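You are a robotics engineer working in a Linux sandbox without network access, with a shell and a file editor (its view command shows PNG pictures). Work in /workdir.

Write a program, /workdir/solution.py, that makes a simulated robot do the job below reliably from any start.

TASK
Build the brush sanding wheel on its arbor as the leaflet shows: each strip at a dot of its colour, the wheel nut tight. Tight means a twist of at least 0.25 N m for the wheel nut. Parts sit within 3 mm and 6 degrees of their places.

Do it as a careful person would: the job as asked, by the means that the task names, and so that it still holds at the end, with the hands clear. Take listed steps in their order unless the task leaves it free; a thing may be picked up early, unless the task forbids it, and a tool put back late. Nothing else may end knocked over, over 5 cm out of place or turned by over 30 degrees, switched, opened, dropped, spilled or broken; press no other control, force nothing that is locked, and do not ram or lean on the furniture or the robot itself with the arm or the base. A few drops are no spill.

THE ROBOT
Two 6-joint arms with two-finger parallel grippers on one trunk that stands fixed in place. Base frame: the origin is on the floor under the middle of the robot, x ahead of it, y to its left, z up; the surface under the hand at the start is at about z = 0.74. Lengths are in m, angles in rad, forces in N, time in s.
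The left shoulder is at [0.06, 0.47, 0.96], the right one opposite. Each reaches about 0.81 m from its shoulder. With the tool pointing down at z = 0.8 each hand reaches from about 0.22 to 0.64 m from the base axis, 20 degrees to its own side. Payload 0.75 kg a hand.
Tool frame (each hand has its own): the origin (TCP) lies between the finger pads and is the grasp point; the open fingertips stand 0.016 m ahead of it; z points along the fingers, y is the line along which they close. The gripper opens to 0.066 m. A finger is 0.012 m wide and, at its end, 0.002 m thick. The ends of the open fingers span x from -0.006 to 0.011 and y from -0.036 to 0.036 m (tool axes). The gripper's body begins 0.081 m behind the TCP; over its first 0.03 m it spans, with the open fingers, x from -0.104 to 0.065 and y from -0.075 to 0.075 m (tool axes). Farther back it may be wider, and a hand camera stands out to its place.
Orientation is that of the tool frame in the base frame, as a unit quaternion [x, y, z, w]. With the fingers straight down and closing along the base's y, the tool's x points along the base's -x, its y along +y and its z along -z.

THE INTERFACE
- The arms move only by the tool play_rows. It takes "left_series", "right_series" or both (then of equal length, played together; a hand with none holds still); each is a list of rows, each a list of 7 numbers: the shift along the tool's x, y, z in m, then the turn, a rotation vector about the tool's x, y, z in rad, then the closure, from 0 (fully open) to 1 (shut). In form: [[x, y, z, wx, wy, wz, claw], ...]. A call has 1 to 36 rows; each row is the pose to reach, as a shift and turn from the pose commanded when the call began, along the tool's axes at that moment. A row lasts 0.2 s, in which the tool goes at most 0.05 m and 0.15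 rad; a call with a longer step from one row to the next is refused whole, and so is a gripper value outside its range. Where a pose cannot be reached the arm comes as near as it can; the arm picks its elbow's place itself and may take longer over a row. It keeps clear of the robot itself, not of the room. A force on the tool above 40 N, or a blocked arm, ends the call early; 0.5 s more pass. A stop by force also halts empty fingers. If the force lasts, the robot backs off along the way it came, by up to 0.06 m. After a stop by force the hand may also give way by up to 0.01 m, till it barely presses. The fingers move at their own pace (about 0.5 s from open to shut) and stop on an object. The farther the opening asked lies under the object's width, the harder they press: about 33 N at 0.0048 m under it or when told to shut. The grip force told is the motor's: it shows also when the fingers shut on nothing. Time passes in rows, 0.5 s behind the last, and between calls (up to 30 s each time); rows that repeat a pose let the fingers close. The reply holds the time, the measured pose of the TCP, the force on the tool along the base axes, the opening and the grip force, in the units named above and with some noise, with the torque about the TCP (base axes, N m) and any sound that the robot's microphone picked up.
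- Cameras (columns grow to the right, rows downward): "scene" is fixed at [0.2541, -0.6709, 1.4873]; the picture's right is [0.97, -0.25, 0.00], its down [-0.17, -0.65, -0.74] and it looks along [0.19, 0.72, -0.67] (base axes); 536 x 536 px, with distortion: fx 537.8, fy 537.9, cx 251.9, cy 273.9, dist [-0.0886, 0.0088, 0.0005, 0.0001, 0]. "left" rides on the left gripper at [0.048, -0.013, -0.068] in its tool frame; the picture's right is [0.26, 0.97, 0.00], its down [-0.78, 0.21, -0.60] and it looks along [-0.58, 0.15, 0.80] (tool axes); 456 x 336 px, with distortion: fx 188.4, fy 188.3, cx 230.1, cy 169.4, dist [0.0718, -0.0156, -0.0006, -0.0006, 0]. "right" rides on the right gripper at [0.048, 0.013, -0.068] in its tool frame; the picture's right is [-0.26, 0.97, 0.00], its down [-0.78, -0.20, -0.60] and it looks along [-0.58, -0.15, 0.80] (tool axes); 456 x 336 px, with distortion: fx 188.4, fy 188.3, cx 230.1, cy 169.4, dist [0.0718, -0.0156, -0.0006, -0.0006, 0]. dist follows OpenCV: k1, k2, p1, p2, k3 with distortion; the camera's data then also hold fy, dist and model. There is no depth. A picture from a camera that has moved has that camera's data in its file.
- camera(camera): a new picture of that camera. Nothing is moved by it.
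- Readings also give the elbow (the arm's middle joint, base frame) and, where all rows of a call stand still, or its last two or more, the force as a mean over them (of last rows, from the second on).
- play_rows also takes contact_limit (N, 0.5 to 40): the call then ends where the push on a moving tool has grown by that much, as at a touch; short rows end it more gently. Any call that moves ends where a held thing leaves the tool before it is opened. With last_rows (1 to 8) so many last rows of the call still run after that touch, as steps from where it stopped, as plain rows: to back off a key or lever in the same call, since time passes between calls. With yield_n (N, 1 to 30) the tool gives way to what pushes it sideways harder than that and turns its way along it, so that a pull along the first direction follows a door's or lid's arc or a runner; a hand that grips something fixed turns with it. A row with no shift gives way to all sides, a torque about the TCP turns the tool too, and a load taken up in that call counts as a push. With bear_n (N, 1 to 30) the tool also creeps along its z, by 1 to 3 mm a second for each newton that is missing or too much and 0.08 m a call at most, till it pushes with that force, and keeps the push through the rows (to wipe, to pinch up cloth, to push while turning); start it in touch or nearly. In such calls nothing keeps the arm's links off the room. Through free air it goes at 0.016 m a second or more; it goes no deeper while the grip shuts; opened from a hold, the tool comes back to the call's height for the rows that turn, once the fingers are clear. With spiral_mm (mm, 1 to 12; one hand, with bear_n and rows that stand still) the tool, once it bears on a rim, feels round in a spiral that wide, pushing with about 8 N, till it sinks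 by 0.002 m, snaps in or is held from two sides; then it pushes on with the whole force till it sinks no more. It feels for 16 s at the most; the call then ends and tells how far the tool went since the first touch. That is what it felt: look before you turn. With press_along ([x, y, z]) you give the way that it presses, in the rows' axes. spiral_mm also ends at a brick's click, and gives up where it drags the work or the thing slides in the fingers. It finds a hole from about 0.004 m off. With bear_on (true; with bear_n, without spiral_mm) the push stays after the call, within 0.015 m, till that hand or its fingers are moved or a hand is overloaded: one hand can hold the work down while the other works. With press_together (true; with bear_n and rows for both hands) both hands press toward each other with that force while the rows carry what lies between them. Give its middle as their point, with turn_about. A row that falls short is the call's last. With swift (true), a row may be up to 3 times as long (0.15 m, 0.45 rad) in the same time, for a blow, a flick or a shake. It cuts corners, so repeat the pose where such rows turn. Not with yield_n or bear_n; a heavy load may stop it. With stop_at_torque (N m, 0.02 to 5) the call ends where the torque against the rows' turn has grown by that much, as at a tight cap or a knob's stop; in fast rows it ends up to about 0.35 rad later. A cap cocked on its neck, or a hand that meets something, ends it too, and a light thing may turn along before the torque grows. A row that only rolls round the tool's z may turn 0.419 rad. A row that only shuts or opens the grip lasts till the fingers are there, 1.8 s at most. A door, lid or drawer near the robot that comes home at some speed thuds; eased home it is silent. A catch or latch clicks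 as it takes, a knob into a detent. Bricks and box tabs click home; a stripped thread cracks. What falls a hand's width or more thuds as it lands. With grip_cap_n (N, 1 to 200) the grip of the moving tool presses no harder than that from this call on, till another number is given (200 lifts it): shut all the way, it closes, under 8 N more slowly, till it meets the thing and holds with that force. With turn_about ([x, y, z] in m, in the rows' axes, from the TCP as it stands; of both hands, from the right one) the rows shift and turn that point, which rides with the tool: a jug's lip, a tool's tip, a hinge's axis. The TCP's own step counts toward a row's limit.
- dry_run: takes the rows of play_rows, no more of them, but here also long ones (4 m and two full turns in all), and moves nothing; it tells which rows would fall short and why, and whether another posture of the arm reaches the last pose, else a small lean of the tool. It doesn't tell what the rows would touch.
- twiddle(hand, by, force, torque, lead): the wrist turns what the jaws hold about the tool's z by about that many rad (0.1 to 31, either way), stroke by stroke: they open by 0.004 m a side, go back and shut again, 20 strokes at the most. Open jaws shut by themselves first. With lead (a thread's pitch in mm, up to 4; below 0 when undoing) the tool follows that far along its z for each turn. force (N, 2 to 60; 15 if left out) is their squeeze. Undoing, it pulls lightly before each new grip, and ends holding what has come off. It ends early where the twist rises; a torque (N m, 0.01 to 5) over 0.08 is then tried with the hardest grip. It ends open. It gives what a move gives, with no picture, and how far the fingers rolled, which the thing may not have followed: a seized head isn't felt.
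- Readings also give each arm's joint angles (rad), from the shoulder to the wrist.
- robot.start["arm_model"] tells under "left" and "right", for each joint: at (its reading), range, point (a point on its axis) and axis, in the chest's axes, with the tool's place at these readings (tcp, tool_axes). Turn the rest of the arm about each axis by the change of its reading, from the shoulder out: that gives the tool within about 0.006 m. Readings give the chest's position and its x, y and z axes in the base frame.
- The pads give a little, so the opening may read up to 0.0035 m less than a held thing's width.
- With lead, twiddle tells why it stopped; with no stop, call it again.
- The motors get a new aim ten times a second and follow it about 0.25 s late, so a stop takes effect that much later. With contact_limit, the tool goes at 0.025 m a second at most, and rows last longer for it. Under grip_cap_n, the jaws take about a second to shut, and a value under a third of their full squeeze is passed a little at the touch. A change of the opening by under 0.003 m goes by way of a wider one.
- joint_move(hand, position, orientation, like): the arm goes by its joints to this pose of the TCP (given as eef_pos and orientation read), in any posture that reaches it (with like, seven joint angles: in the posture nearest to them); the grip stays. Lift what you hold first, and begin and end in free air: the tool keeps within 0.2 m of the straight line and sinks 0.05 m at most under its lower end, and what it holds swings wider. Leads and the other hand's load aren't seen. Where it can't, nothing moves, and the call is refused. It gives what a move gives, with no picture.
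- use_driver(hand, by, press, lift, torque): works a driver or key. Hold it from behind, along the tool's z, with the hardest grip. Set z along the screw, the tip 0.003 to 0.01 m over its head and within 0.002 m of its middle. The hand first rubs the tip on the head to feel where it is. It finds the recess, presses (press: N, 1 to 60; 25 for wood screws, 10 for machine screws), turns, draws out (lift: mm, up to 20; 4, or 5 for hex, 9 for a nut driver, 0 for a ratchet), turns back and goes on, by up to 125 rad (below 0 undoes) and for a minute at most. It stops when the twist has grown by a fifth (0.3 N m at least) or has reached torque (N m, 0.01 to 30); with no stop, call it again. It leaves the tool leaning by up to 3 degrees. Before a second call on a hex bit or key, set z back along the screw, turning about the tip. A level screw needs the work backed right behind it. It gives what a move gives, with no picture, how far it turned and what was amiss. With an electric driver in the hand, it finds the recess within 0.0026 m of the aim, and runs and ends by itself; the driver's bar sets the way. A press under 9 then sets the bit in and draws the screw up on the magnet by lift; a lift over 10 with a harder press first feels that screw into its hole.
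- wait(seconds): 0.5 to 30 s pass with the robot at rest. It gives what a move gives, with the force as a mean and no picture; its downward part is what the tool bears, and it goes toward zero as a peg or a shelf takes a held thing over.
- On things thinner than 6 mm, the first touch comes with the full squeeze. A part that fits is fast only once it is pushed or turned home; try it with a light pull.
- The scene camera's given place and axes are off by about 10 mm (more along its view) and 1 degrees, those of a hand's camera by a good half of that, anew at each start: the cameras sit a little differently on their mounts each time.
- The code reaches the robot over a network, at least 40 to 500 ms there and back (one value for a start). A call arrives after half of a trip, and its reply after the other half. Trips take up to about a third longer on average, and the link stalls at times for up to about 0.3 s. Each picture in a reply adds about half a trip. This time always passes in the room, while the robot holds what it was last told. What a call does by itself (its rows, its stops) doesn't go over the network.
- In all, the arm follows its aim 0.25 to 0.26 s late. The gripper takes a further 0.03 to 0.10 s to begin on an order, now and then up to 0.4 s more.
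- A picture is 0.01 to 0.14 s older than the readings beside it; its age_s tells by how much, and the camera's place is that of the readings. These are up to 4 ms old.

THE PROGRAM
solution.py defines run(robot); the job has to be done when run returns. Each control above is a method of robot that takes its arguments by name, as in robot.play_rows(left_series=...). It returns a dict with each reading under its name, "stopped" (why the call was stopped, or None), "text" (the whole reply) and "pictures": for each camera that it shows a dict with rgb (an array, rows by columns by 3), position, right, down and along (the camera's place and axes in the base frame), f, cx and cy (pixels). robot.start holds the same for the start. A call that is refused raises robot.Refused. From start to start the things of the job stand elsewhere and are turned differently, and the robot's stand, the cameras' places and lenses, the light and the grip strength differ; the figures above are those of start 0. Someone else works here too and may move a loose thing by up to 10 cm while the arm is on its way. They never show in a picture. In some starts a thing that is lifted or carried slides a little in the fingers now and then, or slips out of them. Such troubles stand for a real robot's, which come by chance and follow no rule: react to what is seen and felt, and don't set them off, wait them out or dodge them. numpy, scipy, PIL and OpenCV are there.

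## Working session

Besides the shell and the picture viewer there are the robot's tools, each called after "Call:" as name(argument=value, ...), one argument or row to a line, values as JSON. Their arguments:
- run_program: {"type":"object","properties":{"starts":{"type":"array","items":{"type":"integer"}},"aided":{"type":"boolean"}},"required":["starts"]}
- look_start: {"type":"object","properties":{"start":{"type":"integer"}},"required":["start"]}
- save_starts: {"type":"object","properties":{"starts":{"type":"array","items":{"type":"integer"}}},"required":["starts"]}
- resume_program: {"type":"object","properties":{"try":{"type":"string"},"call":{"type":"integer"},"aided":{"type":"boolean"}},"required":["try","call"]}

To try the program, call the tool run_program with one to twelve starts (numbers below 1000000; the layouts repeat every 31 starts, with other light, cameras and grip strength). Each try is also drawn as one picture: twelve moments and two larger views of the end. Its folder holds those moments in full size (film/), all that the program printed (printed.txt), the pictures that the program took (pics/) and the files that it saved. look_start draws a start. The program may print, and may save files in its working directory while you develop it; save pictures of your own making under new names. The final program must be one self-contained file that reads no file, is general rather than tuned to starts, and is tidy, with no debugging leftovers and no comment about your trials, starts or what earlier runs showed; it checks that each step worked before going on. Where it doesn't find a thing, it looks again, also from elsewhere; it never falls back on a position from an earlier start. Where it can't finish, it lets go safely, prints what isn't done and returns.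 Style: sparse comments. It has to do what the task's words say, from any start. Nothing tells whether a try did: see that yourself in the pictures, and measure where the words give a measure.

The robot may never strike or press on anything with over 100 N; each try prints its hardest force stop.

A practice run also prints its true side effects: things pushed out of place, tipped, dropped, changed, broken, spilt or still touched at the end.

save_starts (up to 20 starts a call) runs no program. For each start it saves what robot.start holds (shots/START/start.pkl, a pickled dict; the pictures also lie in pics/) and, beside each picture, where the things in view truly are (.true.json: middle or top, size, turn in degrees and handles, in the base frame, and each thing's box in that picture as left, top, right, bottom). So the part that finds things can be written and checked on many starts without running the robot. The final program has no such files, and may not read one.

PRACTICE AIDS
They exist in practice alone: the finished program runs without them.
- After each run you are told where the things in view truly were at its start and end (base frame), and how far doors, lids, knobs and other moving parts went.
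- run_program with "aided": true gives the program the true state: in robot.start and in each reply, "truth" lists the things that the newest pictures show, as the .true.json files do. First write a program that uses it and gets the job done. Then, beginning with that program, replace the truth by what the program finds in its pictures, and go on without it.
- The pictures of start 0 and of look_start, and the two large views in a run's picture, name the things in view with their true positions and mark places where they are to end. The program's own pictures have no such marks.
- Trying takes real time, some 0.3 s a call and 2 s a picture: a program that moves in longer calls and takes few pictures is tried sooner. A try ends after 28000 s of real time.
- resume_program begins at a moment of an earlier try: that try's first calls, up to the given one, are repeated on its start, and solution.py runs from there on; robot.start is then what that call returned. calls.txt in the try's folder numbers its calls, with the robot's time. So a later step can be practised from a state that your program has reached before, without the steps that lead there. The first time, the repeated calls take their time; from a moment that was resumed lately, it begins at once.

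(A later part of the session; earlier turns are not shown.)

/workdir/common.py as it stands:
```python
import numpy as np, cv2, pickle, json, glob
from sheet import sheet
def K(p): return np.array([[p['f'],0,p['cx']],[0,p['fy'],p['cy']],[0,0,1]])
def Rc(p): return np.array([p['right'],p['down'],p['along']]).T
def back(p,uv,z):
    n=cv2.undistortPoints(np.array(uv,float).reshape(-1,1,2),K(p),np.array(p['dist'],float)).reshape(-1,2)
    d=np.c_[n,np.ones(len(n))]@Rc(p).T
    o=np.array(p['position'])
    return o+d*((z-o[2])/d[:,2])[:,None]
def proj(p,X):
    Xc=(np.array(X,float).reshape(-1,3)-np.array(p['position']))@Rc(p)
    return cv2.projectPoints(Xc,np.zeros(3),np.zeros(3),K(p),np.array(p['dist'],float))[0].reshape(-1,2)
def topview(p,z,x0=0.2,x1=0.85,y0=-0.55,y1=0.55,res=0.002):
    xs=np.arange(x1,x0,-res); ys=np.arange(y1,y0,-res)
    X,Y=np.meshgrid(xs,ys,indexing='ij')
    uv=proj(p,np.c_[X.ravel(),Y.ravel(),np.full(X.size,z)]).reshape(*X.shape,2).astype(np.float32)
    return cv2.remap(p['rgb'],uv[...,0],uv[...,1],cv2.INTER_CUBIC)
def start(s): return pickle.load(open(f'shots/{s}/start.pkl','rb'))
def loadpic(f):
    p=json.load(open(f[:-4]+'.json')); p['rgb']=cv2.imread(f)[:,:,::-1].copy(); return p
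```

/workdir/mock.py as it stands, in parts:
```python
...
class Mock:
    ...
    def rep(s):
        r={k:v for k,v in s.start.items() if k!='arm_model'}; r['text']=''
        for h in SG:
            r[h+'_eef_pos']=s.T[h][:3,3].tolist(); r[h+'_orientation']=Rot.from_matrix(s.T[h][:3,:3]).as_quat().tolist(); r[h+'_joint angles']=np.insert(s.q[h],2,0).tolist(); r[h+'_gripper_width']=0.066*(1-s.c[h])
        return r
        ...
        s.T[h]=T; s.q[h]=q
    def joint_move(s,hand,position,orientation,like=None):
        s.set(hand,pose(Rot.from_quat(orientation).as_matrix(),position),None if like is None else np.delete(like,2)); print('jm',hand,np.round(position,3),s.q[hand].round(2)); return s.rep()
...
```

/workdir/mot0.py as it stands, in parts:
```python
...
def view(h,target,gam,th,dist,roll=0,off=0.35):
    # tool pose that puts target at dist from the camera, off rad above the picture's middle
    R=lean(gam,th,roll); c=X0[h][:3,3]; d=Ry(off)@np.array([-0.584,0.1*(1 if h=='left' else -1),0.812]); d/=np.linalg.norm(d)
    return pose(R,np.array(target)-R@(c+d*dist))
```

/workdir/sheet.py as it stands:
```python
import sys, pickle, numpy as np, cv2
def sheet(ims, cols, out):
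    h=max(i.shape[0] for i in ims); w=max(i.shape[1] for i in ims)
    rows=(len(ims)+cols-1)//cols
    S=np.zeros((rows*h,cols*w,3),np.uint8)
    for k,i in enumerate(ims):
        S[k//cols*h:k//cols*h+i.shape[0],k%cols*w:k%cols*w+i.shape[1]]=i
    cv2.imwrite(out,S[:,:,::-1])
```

Call:
run_program(
  starts=[14,22,9],
  aided=true,
)

```text
start 14: the program ran to its end; ended at 202 s after 157 calls; force stops 0; side effects: bw coarse0 is still touched; picture: runs/009_start14/film.png
truly, at the start (base frame, m): spacer collar middle [0.426, -0.017, 0.748], turned -178.0 degrees; flange middle [0.547, 0.143, 0.745], turned -2.0 degrees; flange middle [0.544, -0.169, 0.745], turned 51.0 degrees; slotted hub middle [0.428, 0.137, 0.77], turned 146.0 degrees; coarse brush strip middle [0.429, 0.312, 0.778], turned -79.0 degrees; coarse brush strip middle [0.469, 0.32, 0.778], turned -79.0 degrees; coarse brush strip middle [0.508, 0.327, 0.778], turned -79.0 degrees; coarse brush strip middle [0.547, 0.335, 0.778], turned -79.0 degrees; coarse brush strip middle [0.586, 0.343, 0.778], turned -79.0 degrees; coarse brush strip middle [0.625, 0.351, 0.778], turned -79.0 degrees; fine brush strip middle [0.345, -0.299, 0.778], turned -82.0 degrees; fine brush strip middle [0.384, -0.294, 0.778], turned -82.0 degrees; fine brush strip middle [0.424, -0.289, 0.778], turned -82.0 degrees; fine brush strip middle [0.463, -0.283, 0.778], turned -82.0 degrees; fine brush strip middle [0.503, -0.278, 0.778], turned -82.0 degrees; fine brush strip middle [0.543, -0.273, 0.778], turned -82.0 degrees
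truly, at the end (base frame, m): spacer collar middle [0.426, -0.017, 0.748], turned -178.0 degrees; flange middle [0.547, 0.143, 0.745], turned -2.0 degrees; flange middle [0.544, -0.169, 0.745], turned 51.0 degrees; slotted hub middle [0.428, 0.137, 0.77], turned 146.0 degrees; coarse brush strip middle [0.36, -0.002, 0.962], turned -104.0 degrees; coarse brush strip middle [0.467, 0.32, 0.778], turned -79.0 degrees; coarse brush strip middle [0.507, 0.327, 0.778], turned -79.0 degrees; coarse brush strip middle [0.546, 0.335, 0.778], turned -79.0 degrees; coarse brush strip middle [0.585, 0.343, 0.778], turned -79.0 degrees; coarse brush strip middle [0.625, 0.351, 0.778], turned -79.0 degrees; fine brush strip middle [0.345, -0.299, 0.778], turned -82.0 degrees; fine brush strip middle [0.384, -0.294, 0.778], turned -82.0 degrees; fine brush strip middle [0.424, -0.289, 0.778], turned -82.0 degrees; fine brush strip middle [0.463, -0.283, 0.778], turned -82.0 degrees; fine brush strip middle [0.503, -0.278, 0.778], turned -82.0 degrees; fine brush strip middle [0.543, -0.273, 0.778], turned -82.0 degrees
0.0056

start 22: the program ran to its end; ended at 123 s after 125 calls; force stops 0; side effects: none; picture: runs/009_start22/film.png
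truly, at the start (base frame, m): spacer collar middle [0.339, 0.245, 0.748], turned 148.0 degrees; flange middle [0.603, 0.151, 0.745], turned -18.0 degrees; flange middle [0.369, 0.03, 0.745], turned 6.0 degrees; slotted hub middle [0.494, 0.206, 0.77], turned 70.0 degrees; coarse brush strip middle [0.505, 0.31, 0.778], turned -55.0 degrees; coarse brush strip middle [0.538, 0.333, 0.778], turned -55.0 degrees; coarse brush strip middle [0.57, 0.356, 0.778], turned -55.0 degrees; coarse brush strip middle [0.603, 0.38, 0.778], turned -55.0 degrees; coarse brush strip middle [0.635, 0.403, 0.778], turned -55.0 degrees; coarse brush strip middle [0.668, 0.426, 0.778], turned -55.0 degrees; fine brush strip middle [0.302, -0.22, 0.778], turned -84.0 degrees; fine brush strip middle [0.342, -0.215, 0.778], turned -84.0 degrees; fine brush strip middle [0.381, -0.211, 0.778], turned -84.0 degrees; fine brush strip middle [0.421, -0.207, 0.778], turned -84.0 degrees; fine brush strip middle [0.461, -0.203, 0.778], turned -84.0 degrees; fine brush strip middle [0.501, -0.199, 0.778], turned -84.0 degrees
truly, at the end (base frame, m): spacer collar middle [0.339, 0.245, 0.748], turned 148.0 degrees; flange middle [0.603, 0.151, 0.745], turned -18.0 degrees; flange middle [0.369, 0.03, 0.745], turned 6.0 degrees; slotted hub middle [0.494, 0.206, 0.77], turned 70.0 degrees; coarse brush strip middle [0.505, 0.31, 0.778], turned -55.0 degrees; coarse brush strip middle [0.538, 0.333, 0.778], turned -55.0 degrees; coarse brush strip middle [0.57, 0.356, 0.778], turned -55.0 degrees; coarse brush strip middle [0.603, 0.38, 0.778], turned -55.0 degrees; coarse brush strip middle [0.635, 0.403, 0.778], turned -55.0 degrees; coarse brush strip middle [0.668, 0.426, 0.778], turned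 -55.0 degrees; fine brush strip middle [0.302, -0.22, 0.778], turned -84.0 degrees; fine brush strip middle [0.342, -0.215, 0.778], turned -84.0 degrees; fine brush strip middle [0.381, -0.211, 0.778], turned -84.0 degrees; fine brush strip middle [0.421, -0.207, 0.778], turned -84.0 degrees; fine brush strip middle [0.461, -0.203, 0.778], turned -84.0 degrees; fine brush strip middle [0.501, -0.199, 0.778], turned -84.0 degrees

start 9: the program ran to its end; ended at 140 s after 125 calls; force stops 0; side effects: none; picture: runs/009_start9/film.png
truly, at the start (base frame, m): spacer collar middle [0.305, 0.057, 0.748], turned -162.0 degrees; flange middle [0.364, -0.06, 0.745], turned -115.0 degrees; flange middle [0.591, -0.061, 0.745], turned 124.0 degrees; slotted hub middle [0.661, 0.376, 0.77], turned -51.0 degrees; coarse brush strip middle [0.363, 0.305, 0.778], turned -77.0 degrees; coarse brush strip middle [0.402, 0.314, 0.778], turned -77.0 degrees; coarse brush strip middle [0.441, 0.323, 0.778], turned -77.0 degrees; coarse brush strip middle [0.48, 0.332, 0.778], turned -77.0 degrees; coarse brush strip middle [0.519, 0.341, 0.778], turned -77.0 degrees; coarse brush strip middle [0.558, 0.35, 0.778], turned -77.0 degrees; fine brush strip middle [0.444, -0.249, 0.778], turned -81.0 degrees; fine brush strip middle [0.484, -0.243, 0.778], turned -81.0 degrees; fine brush strip middle [0.523, -0.237, 0.778], turned -81.0 degrees; fine brush strip middle [0.563, -0.231, 0.778], turned -81.0 degrees; fine brush strip middle [0.602, -0.225, 0.778], turned -81.0 degrees; fine brush strip middle [0.642, -0.219, 0.778], turned -81.0 degrees
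truly, at the end (base frame, m): spacer collar middle [0.305, 0.057, 0.748], turned -162.0 degrees; flange middle [0.364, -0.06, 0.745], turned -115.0 degrees; flange middle [0.591, -0.061, 0.745], turned 124.0 degrees; slotted hub middle [0.661, 0.376, 0.77], turned -51.0 degrees; coarse brush strip middle [0.363, 0.305, 0.778], turned -77.0 degrees; coarse brush strip middle [0.402, 0.314, 0.778], turned -77.0 degrees; coarse brush strip middle [0.441, 0.323, 0.778], turned -77.0 degrees; coarse brush strip middle [0.48, 0.332, 0.778], turned -77.0 degrees; coarse brush strip middle [0.519, 0.341, 0.778], turned -77.0 degrees; coarse brush strip middle [0.558, 0.35, 0.778], turned -77.0 degrees; fine brush strip middle [0.444, -0.249, 0.778], turned -81.0 degrees; fine brush strip middle [0.484, -0.243, 0.778], turned -81.0 degrees; fine brush strip middle [0.523, -0.237, 0.778], turned -81.0 degrees; fine brush strip middle [0.563, -0.231, 0.778], turned -81.0 degrees; fine brush strip middle [0.602, -0.225, 0.778], turned -81.0 degrees; fine brush strip middle [0.642, -0.219, 0.778], turned -81.0 degrees
```

```bash
cd /workdir; cat > sh.py <<'E'
import sys,glob
from common import *
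# usage: sh.py run scale cols sel[:crop] ...   sel = tag or index or a-b
d=sorted(glob.glob(f'runs/{sys.argv[1]}*'))[-1]; sc=float(sys.argv[2]); cols=int(sys.argv[3])
P=pickle.load(open(d+'/log.pkl','rb'))['pics']
ims=[]
for n in sys.argv[4:]:
    crop=None
    if ':' in n: n,c=n.split(':'); crop=list(map(int,c.split(',')))
    if n[0].isdigit():
        a=list(map(int,n.split('-'))); idx=range(a[0],a[-1]+1)
    else: idx=[i for i,p in enumerate(P) if p['tag']==n]
    for k in idx:
        i=P[k]['rgb']
        if crop: i=i[crop[1]:crop[3],crop[0]:crop[2]]
        i=cv2.resize(i,None,fx=sc,fy=sc,interpolation=cv2.INTER_CUBIC if sc>1 else cv2.INTER_AREA)
        cv2.putText(i,f"{k} {P[k]['tag']}",(3,14),0,0.5,(255,255,0),1); ims.append(i)
sheet(ims,cols,'v/a.png')
E
python3 sh.py 009_start14 1 3 hub strip at up
```

```text
(no output)
```

View /workdir/v/a.png

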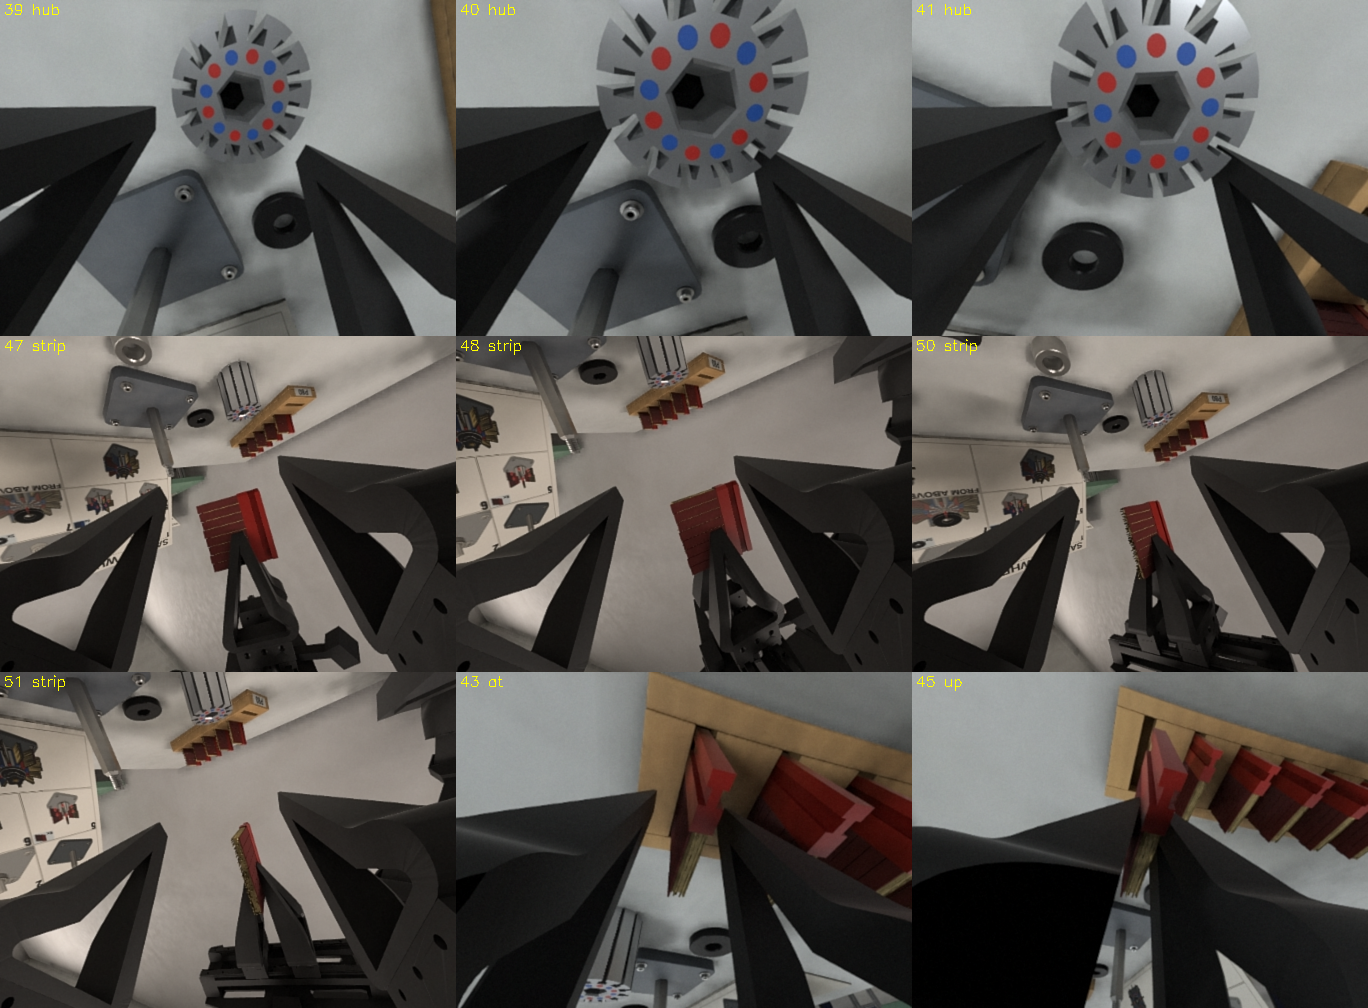

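```bash
cd /workdir; cat > meas1.py <<'E'
from common import *
P=pickle.load(open('runs/009_start14/log.pkl','rb'))['pics']
def dots(p):
    im=p['rgb'].astype(float); out=[]
    for k,m in enumerate((im[...,0]-im[...,1:].max(2),im[...,2]-im[...,:2].max(2))):
        n,lab,st,c=cv2.connectedComponentsWithStats((m>(40,30)[k]).astype(np.uint8))
        for i in range(1,n):
            if st[i,4]>20 and st[i,4]>0.6*st[i,2]*st[i,3] and st[i,4]<700: out.append((*c[i],k))
    return np.array(out)
ims=[]
for k in (39,40,41):
    p=P[k]; d=dots(p); c=d[:,:2].mean(0); d=d[np.argsort(-np.arctan2(d[:,1]-c[1],d[:,0]-c[0]))]
    if d[0,2]!=0: d=np.roll(d,1,0)
    a=np.arange(12)*np.pi/6; X=np.c_[np.cos(a),np.sin(a),0*a]*15.0
    ok,r,t=cv2.solvePnP(X,d[:,:2].copy(),K(p),np.array(p['dist'],float),flags=cv2.SOLVEPNP_ITERATIVE)
    print(len(d),t.ravel(),np.abs(cv2.projectPoints(X,r,t,K(p),np.array(p['dist'],float))[0].reshape(-1,2)-d[:,:2]).max())
    g=np.arange(-32,32,0.1); A,B=np.meshgrid(g,-g)
    uv=cv2.projectPoints(np.c_[A.ravel(),B.ravel(),0*A.ravel()],r,t,K(p),np.array(p['dist'],float))[0].reshape(*A.shape,2).astype(np.float32)
    im=cv2.remap(p['rgb'],uv[...,0],uv[...,1],cv2.INTER_CUBIC); ims.append(im)
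    # 12-fold average
    sl=[cv2.warpAffine(im,cv2.getRotationMatrix2D((320,320),30*j,1),(640,640))[260:380,380:640] for j in range(12)]
    ims.append(np.array(sl))
S=np.concatenate([ims[3],ims[5]])
o=cv2.resize(np.median(S,0).astype(np.uint8),None,fx=3,fy=3,interpolation=cv2.INTER_CUBIC)
for r in range(7,32): cv2.line(o,((r-6)*30,0),((r-6)*30,14 if r%5==0 else 6),(255,255,0))
for y in range(-5,6): cv2.line(o,(0,180+30*y),(14 if y==0 else 6,180+30*y),(255,255,0))
z=[cv2.resize(P[k]['rgb'][y:y+h,x:x+w],None,fx=f,fy=f,interpolation=cv2.INTER_CUBIC) for k,x,y,w,h,f in ((45,200,45,90,130,4),(48,200,135,110,110,4))]
W=np.zeros((900,1620,3),np.uint8); W[:640,:640]=ims[2]; W[:360,640:640+780]=o; W[370:890,650:1010]=z[0]; W[370:810,1020:1460]=z[1]
cv2.imwrite('v/a.png',W[:,:1470,::-1])
E
python3 meas1.py
```

```text
12 [  5.0655706  -28.55922315  77.28033195] 0.21738940060222944
12 [  4.95556078 -18.62790485  52.35904266] 0.15040528728719949
12 [  4.06038673 -16.52571432  52.98458098] 0.10828513328937106
```

View /workdir/v/a.png

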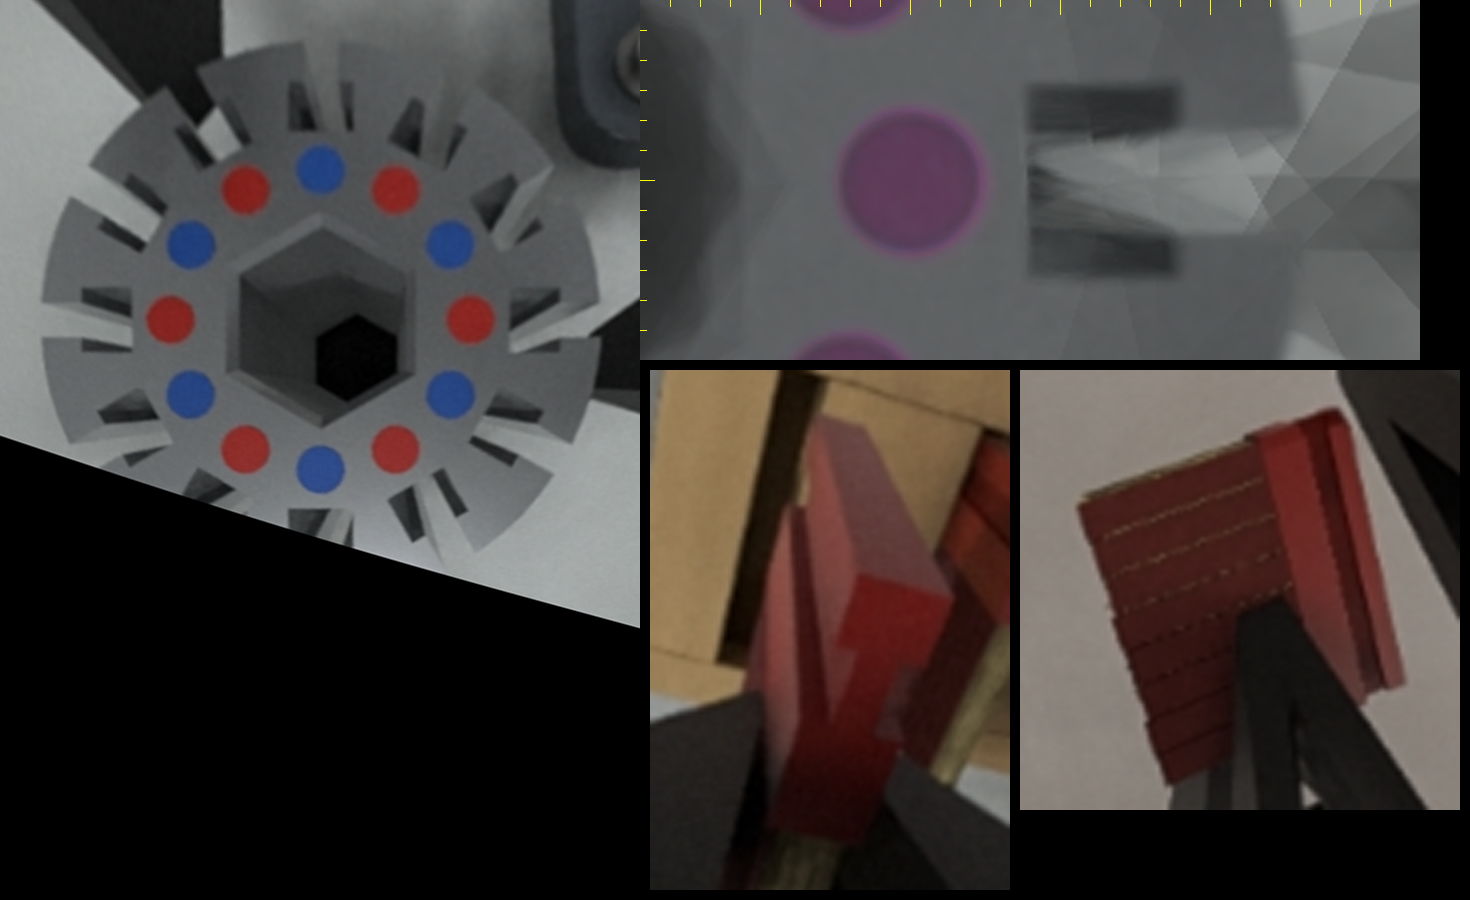

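```bash
cd /workdir; python3 - <<'E'
from common import *
P=pickle.load(open('runs/009_start22/log.pkl','rb'))['pics']
def grid(p,sc=2,g=0.55):
    i=cv2.undistort(p['rgb'],K(p),np.array(p['dist'],float))
    i=(255*(i/255.)**g).astype(np.uint8)
    i=cv2.resize(i,None,fx=sc,fy=sc,interpolation=cv2.INTER_CUBIC)
    for x in range(0,456,50): cv2.putText(i,str(x),(x*sc,12),0,0.4,(255,0,0),1); 
    for y in range(0,336,50): cv2.putText(i,str(y),(0,y*sc+4),0,0.4,(255,0,0),1)
    for x in range(0,456,50):
        for y in range(0,336,50): cv2.circle(i,(x*sc,y*sc),1,(255,0,0),-1)
    return i
print([(i,p['tag'],p['cam'],p['state'][p['cam']+'_gripper_width']) for i,p in enumerate(P) if p['tag']=='fing'])
sheet([grid(P[k])[160:] for k in (1,3,20,22)],2,'v/a.png')
E
```

```text
[(1, 'fing', 'left', 0.066), (2, 'fing', 'left', 0.0501), (3, 'fing', 'left', 0.0351), (4, 'fing', 'left', 0.0201), (5, 'fing', 'left', 0.006), (20, 'fing', 'right', 0.066), (21, 'fing', 'right', 0.0501), (22, 'fing', 'right', 0.0351), (23, 'fing', 'right', 0.0201), (24, 'fing', 'right', 0.006)]
```

View /workdir/v/a.png

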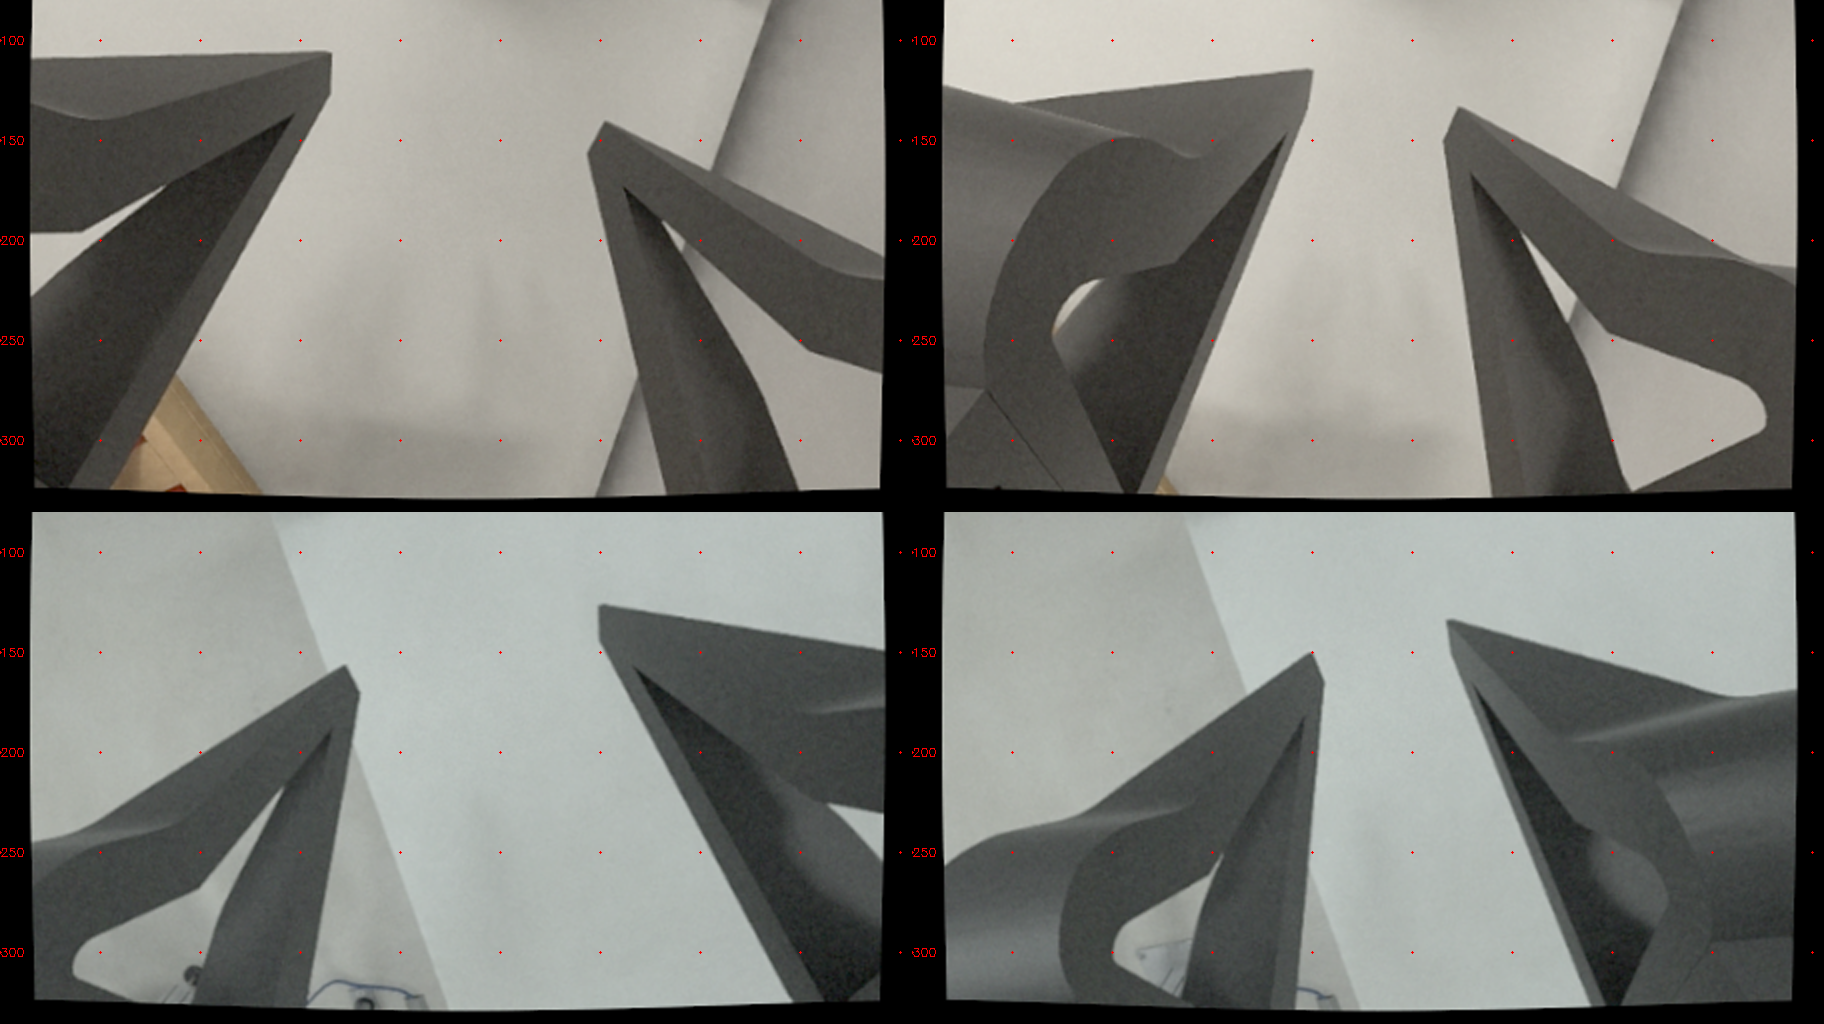

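```bash
cd /workdir; mkdir -p src; cat > src/a_geom.py <<'E'
"""Builds the brush sanding wheel: collar, flange, hub, coarse strips, fine strips, flange, nut."""
import itertools

import cv2
import numpy as np
from scipy.spatial import ConvexHull
from scipy.spatial.transform import Rotation

MM = 0.001
DEG = np.pi / 180
UP = np.array([0.0, 0.0, 1.0])
cv2.setNumThreads(1)


class Failed(Exception):
    """A step that cannot be finished."""


# ---------------------------------------------------------------- frames

def rot_x(a):
    c, s = np.cos(a), np.sin(a)
    return np.array([[1.0, 0, 0], [0, c, -s], [0, s, c]])


def rot_y(a):
    c, s = np.cos(a), np.sin(a)
    return np.array([[c, 0, s], [0, 1.0, 0], [-s, 0, c]])


def rot_z(a):
    c, s = np.cos(a), np.sin(a)
    return np.array([[c, -s, 0], [s, c, 0], [0, 0, 1.0]])


def pose(R=None, p=(0, 0, 0)):
    T = np.eye(4)
    if R is not None:
        T[:3, :3] = R
    T[:3, 3] = p
    return T


def shift(x=0.0, y=0.0, z=0.0):
    return pose(None, (x, y, z))


def turn(a):
    return pose(rot_z(a))


def inv(T):
    return pose(T[:3, :3].T, -T[:3, :3].T @ T[:3, 3])


def apply(T, P):
    return np.asarray(P) @ T[:3, :3].T + T[:3, 3]


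def to_pose(v):
    return pose(cv2.Rodrigues(np.array(v[3:6], float))[0], v[:3])


def to_vec(T):
    return np.r_[T[:3, 3], Rotation.from_matrix(T[:3, :3]).as_rotvec()]


def gap(A, B):
    v = to_vec(inv(A) @ B)
    return np.linalg.norm(v[:3]), np.linalg.norm(v[3:])


def blend(A, B, t):
    return A @ to_pose(to_vec(inv(A) @ B) * t)


def wrap(a, period=2 * np.pi):
    return (a + period / 2) % period - period / 2


def unit(v):
    return v / np.maximum(np.linalg.norm(v, axis=-1, keepdims=True), 1e-12)


def heading(a):
    return np.array([np.cos(a), np.sin(a), 0.0])


def yaw_of(T):
    return np.arctan2(T[1, 0] - T[0, 1], T[0, 0] + T[1, 1])


def tilt_of(T):
    return np.arccos(np.clip(T[2, 2], -1, 1))


def leaning(toward, lean, roll=0.0):
    """Tool axes with the wrist leaning to the given bearing; at roll 0 the camera is on the low side."""
    return rot_z(toward + np.pi) @ rot_y(np.pi - lean) @ rot_z(roll)


E
cat > src/b_edges.py <<'E'
# ---------------------------------------------------------------- pictures and edge fitting

class View:
    """An undistorted picture with its gradients."""

    def __init__(self, picture):
        self.f = np.array([picture["f"], picture.get("fy", picture["f"])], float)
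        self.c = np.array([picture["cx"], picture["cy"]], float)
        K = np.array([[self.f[0], 0, self.c[0]], [0, self.f[1], self.c[1]], [0, 0, 1]])
        raw = np.asarray(picture["rgb"], np.float32)
        h, w = raw.shape[:2]
        dist = np.array(picture.get("dist", np.zeros(5)), float)
        mx, my = cv2.initUndistortRectifyMap(K, dist, None, K, (w, h), cv2.CV_32FC1)
        self.rgb = cv2.remap(raw, mx, my, cv2.INTER_CUBIC, borderMode=cv2.BORDER_REPLICATE).clip(0, 255)
        self.valid = ((mx > 2) & (mx < w - 3) & (my > 2) & (my < h - 3)).astype(np.float32)
        self.soft = cv2.GaussianBlur(self.rgb, (0, 0), 0.6)
        self.gx = cv2.Scharr(self.soft, -1, 1, 0, scale=1 / 32)
        self.gy = cv2.Scharr(self.soft, -1, 0, 1, scale=1 / 32)
        axes = np.array([picture["right"], picture["down"], picture["along"]], float).T
        self.given = pose(Rotation.from_matrix(axes).as_matrix(), picture["position"])
        self.T = self.given
        self.blockers = []

    def project(self, P):
        return P[..., :2] / np.maximum(P[..., 2:], 1e-3) * self.f + self.c

    def pixel(self, P):
        return self.project(apply(inv(self.T), P))

    def on_plane(self, uv, z):
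        n = (np.asarray(uv, float) - self.c) / self.f
        d = np.concatenate([n, np.ones_like(n[..., :1])], -1) @ self.T[:3, :3].T
        return self.T[:3, 3] + d * ((z - self.T[2, 3]) / np.minimum(d[..., 2:], -1e-6))

    @staticmethod
    def sample(image, uv):
        uv = np.asarray(uv, np.float32)
        if uv.size == 0:
            return np.zeros(uv.shape[:-1] + image.shape[2:], np.float32)
        grid = uv if uv.ndim == 3 else uv[None]
        out = cv2.remap(image, grid[..., 0], grid[..., 1], cv2.INTER_LINEAR)
        return out if uv.ndim == 3 else out[0]

    def sees(self, P):
        """Which points (camera frame) lie in the picture and behind no blocker."""
        ok = (P[:, 2] > 0.012) & (self.sample(self.valid, self.project(P)) > 0.99)
        for T, solids in self.blockers:
            ok &= ~hidden(apply(inv(T), P), inv(T)[:3, 3], solids, 1.0 * MM)
        return ok


def hull(points):
    return np.unique(ConvexHull(points).equations.round(7), axis=0)


def hidden(P, eye, solids, margin=-0.25 * MM):
    out = np.zeros(len(P), bool)
    for planes in solids:
        at_point = P @ planes[:, :3].T + planes[:, 3] - margin
        slope = planes[:, :3] @ eye + planes[:, 3] - margin - at_point
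        t = -at_point / np.where(np.abs(slope) < 1e-12, 1e-12, slope)
        enter = np.where(slope < 0, t, 0).max(1).clip(0, None)
        leave = np.where(slope >= 0, t, 1).min(1).clip(None, 1)
        out |= enter < leave
    return out


def circle(r, n=48, start=0.0):
    a = start + np.arange(n) * 2 * np.pi / n
    return r * np.c_[np.cos(a), np.sin(a)]


def rectangle(x0, x1, y0, y1):
    return np.array([[x0, y0], [x1, y0], [x1, y1], [x0, y1]], float)


class Shape:
    """Points along a thing's edges, and convex solids that hide them. Built in mm, kept in m."""

    def __init__(self, spacing):
        self.spacing = spacing
        self.rows = np.zeros((0, 15))
        self.solids = []

    def edge(self, a, b, n1, n2, smooth=False, dark=0, weight=1.0):
        """dark: 1 where the thing is darker than what lies behind its outline."""
        a, b = np.array(a, float), np.array(b, float)
        length = np.linalg.norm(b - a)
        n = max(1, int(round(length / self.spacing - 0.01)))
        P = a + (b - a) * ((np.arange(n) + 0.5) / n)[:, None]
        rest = np.r_[(b - a) / length, n1, n2, smooth, dark, weight]
        self.rows = np.r_[self.rows, np.c_[P * MM, np.tile(rest, (n, 1))]]

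    def solid(self, outline, z0, z1):
        self.solids.append(hull(np.r_[np.c_[outline, np.full(len(outline), z0)],
                                      np.c_[outline, np.full(len(outline), z1)]] * MM))

    def prism(self, outline, z0, z1, parts="tbs", solid=True, **style):
        """Edges of an upright prism: t(op), b(ottom), s(ides). A clockwise outline is a hole."""
        ahead = np.roll(outline, -1, 0)
        side = unit(np.c_[(ahead - outline)[:, ::-1] * [1, -1], np.zeros(len(outline))])
        for i, (a, b) in enumerate(zip(outline, ahead)):
            if "t" in parts:
                self.edge([*a, z1], [*b, z1], side[i], UP, **style)
            if "b" in parts:
                self.edge([*a, z0], [*b, z0], side[i], -UP, **style)
            if "s" in parts:
                self.edge([*a, z0], [*a, z1], side[i - 1], side[i], smooth=side[i - 1] @ side[i] > 0.85, **style)
        if solid:
            self.solid(outline, z0, z1)
        return self

    def join(self, other, T=None):
        T = np.eye(4) if T is None else T
        rows = other.rows.copy()
        rows[:, :3] = apply(T, rows[:, :3])
        for k in (3, 6, 9):
            rows[:, k:k + 3] = rows[:, k:k + 3] @ T[:3, :3].T
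        self.rows = np.r_[self.rows, rows]
        self.solids = self.solids + [planes @ inv(T) for planes in other.solids]
        return self

    def visible(self, view, T):
        """Index, pixel, outward normal and darkness of the edge points seen with the thing at T (camera frame)."""
        eye = inv(T)[:3, 3]
        r = self.rows
        to_eye = eye - r[:, :3]
        a, b = (to_eye * r[:, 6:9]).sum(1) > 0, (to_eye * r[:, 9:12]).sum(1) > 0
        k = np.flatnonzero(np.where(r[:, 12] > 0, a ^ b, a | b))
        k = k[view.sees(apply(T, r[k, :3]))]
        k = k[~hidden(r[k, :3], eye, self.solids)]
        uv = view.project(apply(T, r[k, :3]))
        along = unit(view.project(apply(T, r[k, :3] + 1e-4 * r[k, 3:6])) - uv)
        normal = along[:, ::-1] * [1, -1]
        out = view.project(apply(T, r[k, :3] + 1e-4 * (r[k, 6:9] + r[k, 9:12]))) - uv
        normal *= np.where((out * normal).sum(1) < 0, -1, 1)[:, None]
        return k, uv, normal, r[k, 13] * (a ^ b)[k]


def contrast(view, uv, normal, dark):
    """Edge strength across the normals at pixels uv (points by places by 2): raw, and relative to the brightness."""
    gx, gy = view.sample(view.gx, uv), view.sample(view.gy, uv)
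    nx, ny = normal[:, 0, None, None].astype(np.float32), normal[:, 1, None, None].astype(np.float32)
    across, along = gx * nx + gy * ny, gy * nx - gx * ny
    raw = np.sqrt((across ** 2).sum(2))
    clean = np.maximum(raw - np.sqrt((along ** 2).sum(2)), 0) * (across.sum(2) * dark[:, None] >= 0)
    return raw, clean / (view.sample(view.soft, uv).sum(2) / 3 + 40) * view.sample(view.valid, uv)


def match_edges(view, uv, normal, dark, reach):
    """Offset along each normal to the nearest clear edge, and how clear it is (0 to 1)."""
    s = np.arange(-reach - 0.5, reach + 0.51, 0.5)
    raw, clear = contrast(view, uv[:, None] + s[:, None] * normal[:, None], normal, dark)
    peak = (raw[:, 1:-1] >= raw[:, :-2]) & (raw[:, 1:-1] > raw[:, 2:])
    clear = np.clip((clear[:, 1:-1] - 0.012) / 0.1, 0, None) * peak
    j = (np.sqrt(np.minimum(clear, 2)) * np.exp(-(s[1:-1] / reach) ** 2)).argmax(1)
    i = np.arange(len(uv))
    a, b, c = raw[i, j], raw[i, j + 1], raw[i, j + 2]
    fine = np.clip(0.5 * (a - c) / np.minimum(a - 2 * b + c, -1e-6), -0.5, 0.5)
    return s[j + 1] + 0.5 * fine, np.minimum(clear[i, j], 1)


def pixel_jacobian(view, T, P, normal):
    C = apply(T, P)
    nf = normal * view.f / C[:, 2:]
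    a = np.c_[nf, -(nf * C[:, :2]).sum(1) / C[:, 2]] @ T[:3, :3]
    return np.c_[a, np.cross(P, a)]


class Fit:
    """A thing's pose in the camera frame, with its information matrix and the share of its edges found."""

    def __init__(self, T, info=None, score=0.0, count=0):
        self.T, self.info, self.score, self.count = T, info, score, count


def fit_edges(view, shape, T, prior, sigma, reaches=(5, 3, 2, 1.5, 1.5), marks=None):
    """Refines T. prior and sigma (6 numbers, thing's axes, or an information matrix) hold it; marks are points with pixels."""
    sigma = np.asarray(sigma, float)
    held = sigma if sigma.ndim == 2 else np.diag(sigma ** -2)
    result = Fit(T, np.zeros((6, 6)))
    for reach in reaches:
        k, uv, normal, dark = shape.visible(view, T)
        if len(k) < 6:
            return result
        offset, clear = match_edges(view, uv, normal, dark, reach)
        P, goal = shape.rows[k, :3], (uv * normal).sum(1) + offset
        weight = clear * shape.rows[k, 14] / max(0.8, 0.4 * reach) ** 2
        limit = np.full(len(k), max(1.1, 1.1 * reach - 0.6))
        if marks is not None and len(marks[0]):
            n = len(marks[0])
            P = np.r_[P, marks[0], marks[0]]
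            normal = np.r_[normal, np.tile([1.0, 0], (n, 1)), np.tile([0, 1.0], (n, 1))]
            goal = np.r_[goal, marks[1][:, 0], marks[1][:, 1]]
            weight, limit = np.r_[weight, np.full(2 * n, 25.0)], np.r_[limit, np.full(2 * n, reach + 0.5)]
        for _ in range(3):
            error = goal - (view.project(apply(T, P)) * normal).sum(1)
            w = weight * np.clip(1 - (error / limit) ** 2, 0, None) ** 2
            J = pixel_jacobian(view, T, P, normal)
            info = (J.T * w) @ J
            T = T @ to_pose(np.linalg.solve(info + held, J.T @ (w * error) + held @ to_vec(inv(T) @ prior)))
        good = (np.abs(error[:len(k)]) < 0.9) * np.minimum(3 * clear, 1)
        result = Fit(T, info, np.average(good, weights=shape.rows[k, 14]), len(k))
    return result


def slide(view, shape, T, radius, step=1.5, most=120):
    """The best shift of the thing across the line of sight within radius pixels: its score and pose."""
    k, uv, normal, dark = shape.visible(view, T)
    if len(k) < 10:
        return 0.0, T
    pick = np.linspace(0, len(k) - 1, min(most, len(k))).astype(int)
    s = np.arange(-int(radius / step), int(radius / step) + 1) * step
    moves = np.array([(a, b) for a in s for b in s if np.hypot(a, b) <= radius + 1e-6])
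    clear = contrast(view, uv[pick, None] + moves, normal[pick], dark[pick])[1]
    score = np.average(np.minimum(clear / 0.1, 1), axis=0, weights=shape.rows[k[pick], 14])
    score = score * (1 - 0.15 * (moves ** 2).sum(1) / max(radius, 1) ** 2)
    j = score.argmax()
    depth = apply(T, shape.rows[k, :3])[:, 2].mean()
    return score[j], shift(*(moves[j] / view.f * depth)) @ T


E
cat > dev.py <<'E'
import sys,glob,pickle,json,os,time
for _f in sorted(glob.glob('/workdir/src/*.py')):
    exec(compile(open(_f).read(),_f,'exec'))
from sheet import sheet
np.set_printoptions(linewidth=200,suppress=True,precision=3)
def start(s): return pickle.load(open(f'/workdir/shots/{s}/start.pkl','rb'))
def log(n): return pickle.load(open(sorted(glob.glob(f'/workdir/runs/{n}'))[-1]+'/log.pkl','rb'))
def rd(r,h): return pose(Rotation.from_quat(r[h+'_orientation']).as_matrix(),r[h+'_eef_pos'])
def draw(view,items,sc=2,crop=None,gamma=0.7,text=''):
    im=(255*(view.rgb/255)**gamma).astype(np.uint8)
    x0,y0,x1,y1=crop or (0,0,im.shape[1],im.shape[0])
    im=cv2.resize(im[y0:y1,x0:x1],None,fx=sc,fy=sc,interpolation=cv2.INTER_CUBIC)
    for n,(sh,T) in enumerate(items):
        k,uv,nr,d=sh.visible(view,T)
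        for u in uv: cv2.circle(im,tuple((((u-[x0,y0]+0.5)*sc-0.5)*16).round().astype(int).tolist()),10,[(0,255,0),(255,255,0),(0,255,255),(255,0,255)][n%4],-1,cv2.LINE_AA,4)
    cv2.putText(im,text,(3,12),0,0.42,(255,128,0),1,cv2.LINE_AA)
    return im
def bundle(make,x0,items,sig_x,reaches=(3,2,1.5,1.5),verbose=True):
    """items: dicts view,T,prior,sigma,(arg),(group). make(x,arg)->Shape. groups share T"""
    x=np.array(x0,float); n=len(x)
    groups={}
    for i,it in enumerate(items): groups.setdefault(it.get('group',i),[]).append(it)
    for reach in reaches:
        cache={}
        def shapes(arg):
            if arg not in cache:
                cache[arg]=(make(x,arg),[make(x+np.eye(n)[j]*1e-5,arg).rows[:,:3] for j in range(n)])
            return cache[arg]
        H=np.diag(np.array(sig_x,float)**-2.); g=H@(np.array(x0)-x); back=[]; E=[]
        for G in groups.values():
            T=G[0]['T']; held=np.diag(np.array(G[0]['sigma'],float)**-2)
            A=held.copy(); B=np.zeros((6,n)); b=held@to_vec(inv(T)@G[0]['prior'])
            for it in G:
                v=it['view']; sh,ds=shapes(it.get('arg'))
                k,uv,nr,dark=sh.visible(v,T)
                if len(k)<6: continue
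                off,cl=match_edges(v,uv,nr,dark,reach)
                w=cl*sh.rows[k,14]*np.clip(1-(off/(reach+0.3))**2,0,None)**2/0.64
                J=pixel_jacobian(v,T,sh.rows[k,:3],nr)
                Jx=np.array([((v.project(apply(T,d[k]))-uv)*nr).sum(1)/1e-5 for d in ds]).T
                A+=(J.T*w)@J; B+=(J.T*w)@Jx; b+=J.T@(w*off); H+=(Jx.T*w)@Jx; g+=Jx.T@(w*off); E.append((off,w))
            Ai=np.linalg.inv(A); H-=B.T@Ai@B; g-=B.T@Ai@b; back.append((G,Ai,B,b))
        dx=np.linalg.solve(H,g); x=x+dx
        for G,Ai,B,b in back:
            T=G[0]['T']@to_pose(Ai@(b-B@dx))
            for it in G: it['T']=T
        o=np.concatenate([e[0] for e in E]); w=np.concatenate([e[1] for e in E])
        if verbose: print(reach,'rms',np.sqrt((w*o*o).sum()/w.sum()).round(3),x.round(2))
    if verbose: print('sd',np.sqrt(np.diag(np.linalg.inv(H))).round(2))
    return x
E
cat > meas2.py <<'E'
from dev import *
# triangulate finger corners by hand from start 22 (2x picture coordinates)
P=log('009_start22')['pics']
def tri(obs):
    A=[];b=[]
    for k,side,(u,v) in obs:
        p=P[k]; V=View(p); h=p['cam']; X=inv(rd(p['state'],h))@V.given; w=p['state'][h+'_gripper_width']
        d=X[:3,:3]@np.r_[(np.array([u,v])-V.c)/V.f,1]; d=unit(d); o=X[:3,3].copy()
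        o[1]=o[1]*side-w/2; d[1]*=side
        M=np.eye(3)-np.outer(d,d); A.append(M); b.append(M@o)
    return np.linalg.lstsq(np.vstack(A),np.concatenate(b),rcond=None)[0]*1000
f=lambda x,y,c=0,r=0:((x-912*c)/2,(y-512*r)/2+80)
print('L tipA',tri([(1,-1,f(331,51)),(1,1,f(605,121)),(3,-1,f(1312,69,1)),(3,1,f(1459,107,1))]))
print('L tipB',tri([(1,-1,f(330,94)),(1,1,f(587,153)),(3,-1,f(1307,106,1)),(3,1,f(1444,141,1))]))
print('L apex',tri([(1,-1,f(295,113)),(1,1,f(624,185)),(3,-1,f(1285,133,1)),(3,1,f(1471,171,1))]))
print('L knee',tri([(1,-1,f(82,232)),(1,1,f(809,351)),(3,-1,f(1175,262,1)),(3,1,f(1608,332,1))]))
print('R tipA',tri([(20,-1,f(345,664,0,1)),(20,1,f(600,604,0,1)),(22,-1,f(1312,652,1,1)),(22,1,f(1447,620,1,1))]))
print('R tipB',tri([(20,-1,f(360,692,0,1)),(20,1,f(600,640,0,1)),(22,-1,f(1324,682,1,1)),(22,1,f(1451,652,1,1))]))
print('R apex',tri([(20,-1,f(332,729,0,1)),(20,1,f(635,666,0,1)),(22,-1,f(1305,713,1,1)),(22,1,f(1475,684,1,1))]))
def online(k,side,uv,y):
    p=P[k]; V=View(p); h=p['cam']; X=inv(rd(p['state'],h))@V.given; w=p['state'][h+'_gripper_width']
    d=X[:3,:3]@np.r_[(np.array(uv)-V.c)/V.f,1]; o=X[:3,3].copy(); o[1]=o[1]*side-w/2; d[1]*=side
    return (o+d*(y-o[1])/d[1])*1000
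print('inner',online(1,1,f(667,490),0),online(1,-1,f(125,470),0))
for y in (0.005,0.01,0.015,0.02): print('outer',online(1,1,f(880,250),y),online(1,-1,f(35,59),y))
E
python3 meas2.py
```

```text
L tipA [15.226 -0.254 13.765]
L tipB [ 5.972 -0.666 13.065]
L apex [ 8.857  1.504 -3.612]
L knee [ 16.968   5.511 -44.118]
R tipA [-2.41   3.065 27.083]
R tipB [-12.765   2.666  26.329]
R apex [-10.455   5.429   8.026]
inner [ -9.422   0.    -51.281] [ -5.487   0.    -54.813]
outer [ 30.333   5.    -40.391] [ 31.845   5.    -42.18 ]
outer [ 28.595  10.    -37.664] [ 28.774  10.    -37.254]
outer [ 26.856  15.    -34.938] [ 25.704  15.    -32.327]
outer [ 25.117  20.    -32.211] [ 22.633  20.    -27.4  ]
```

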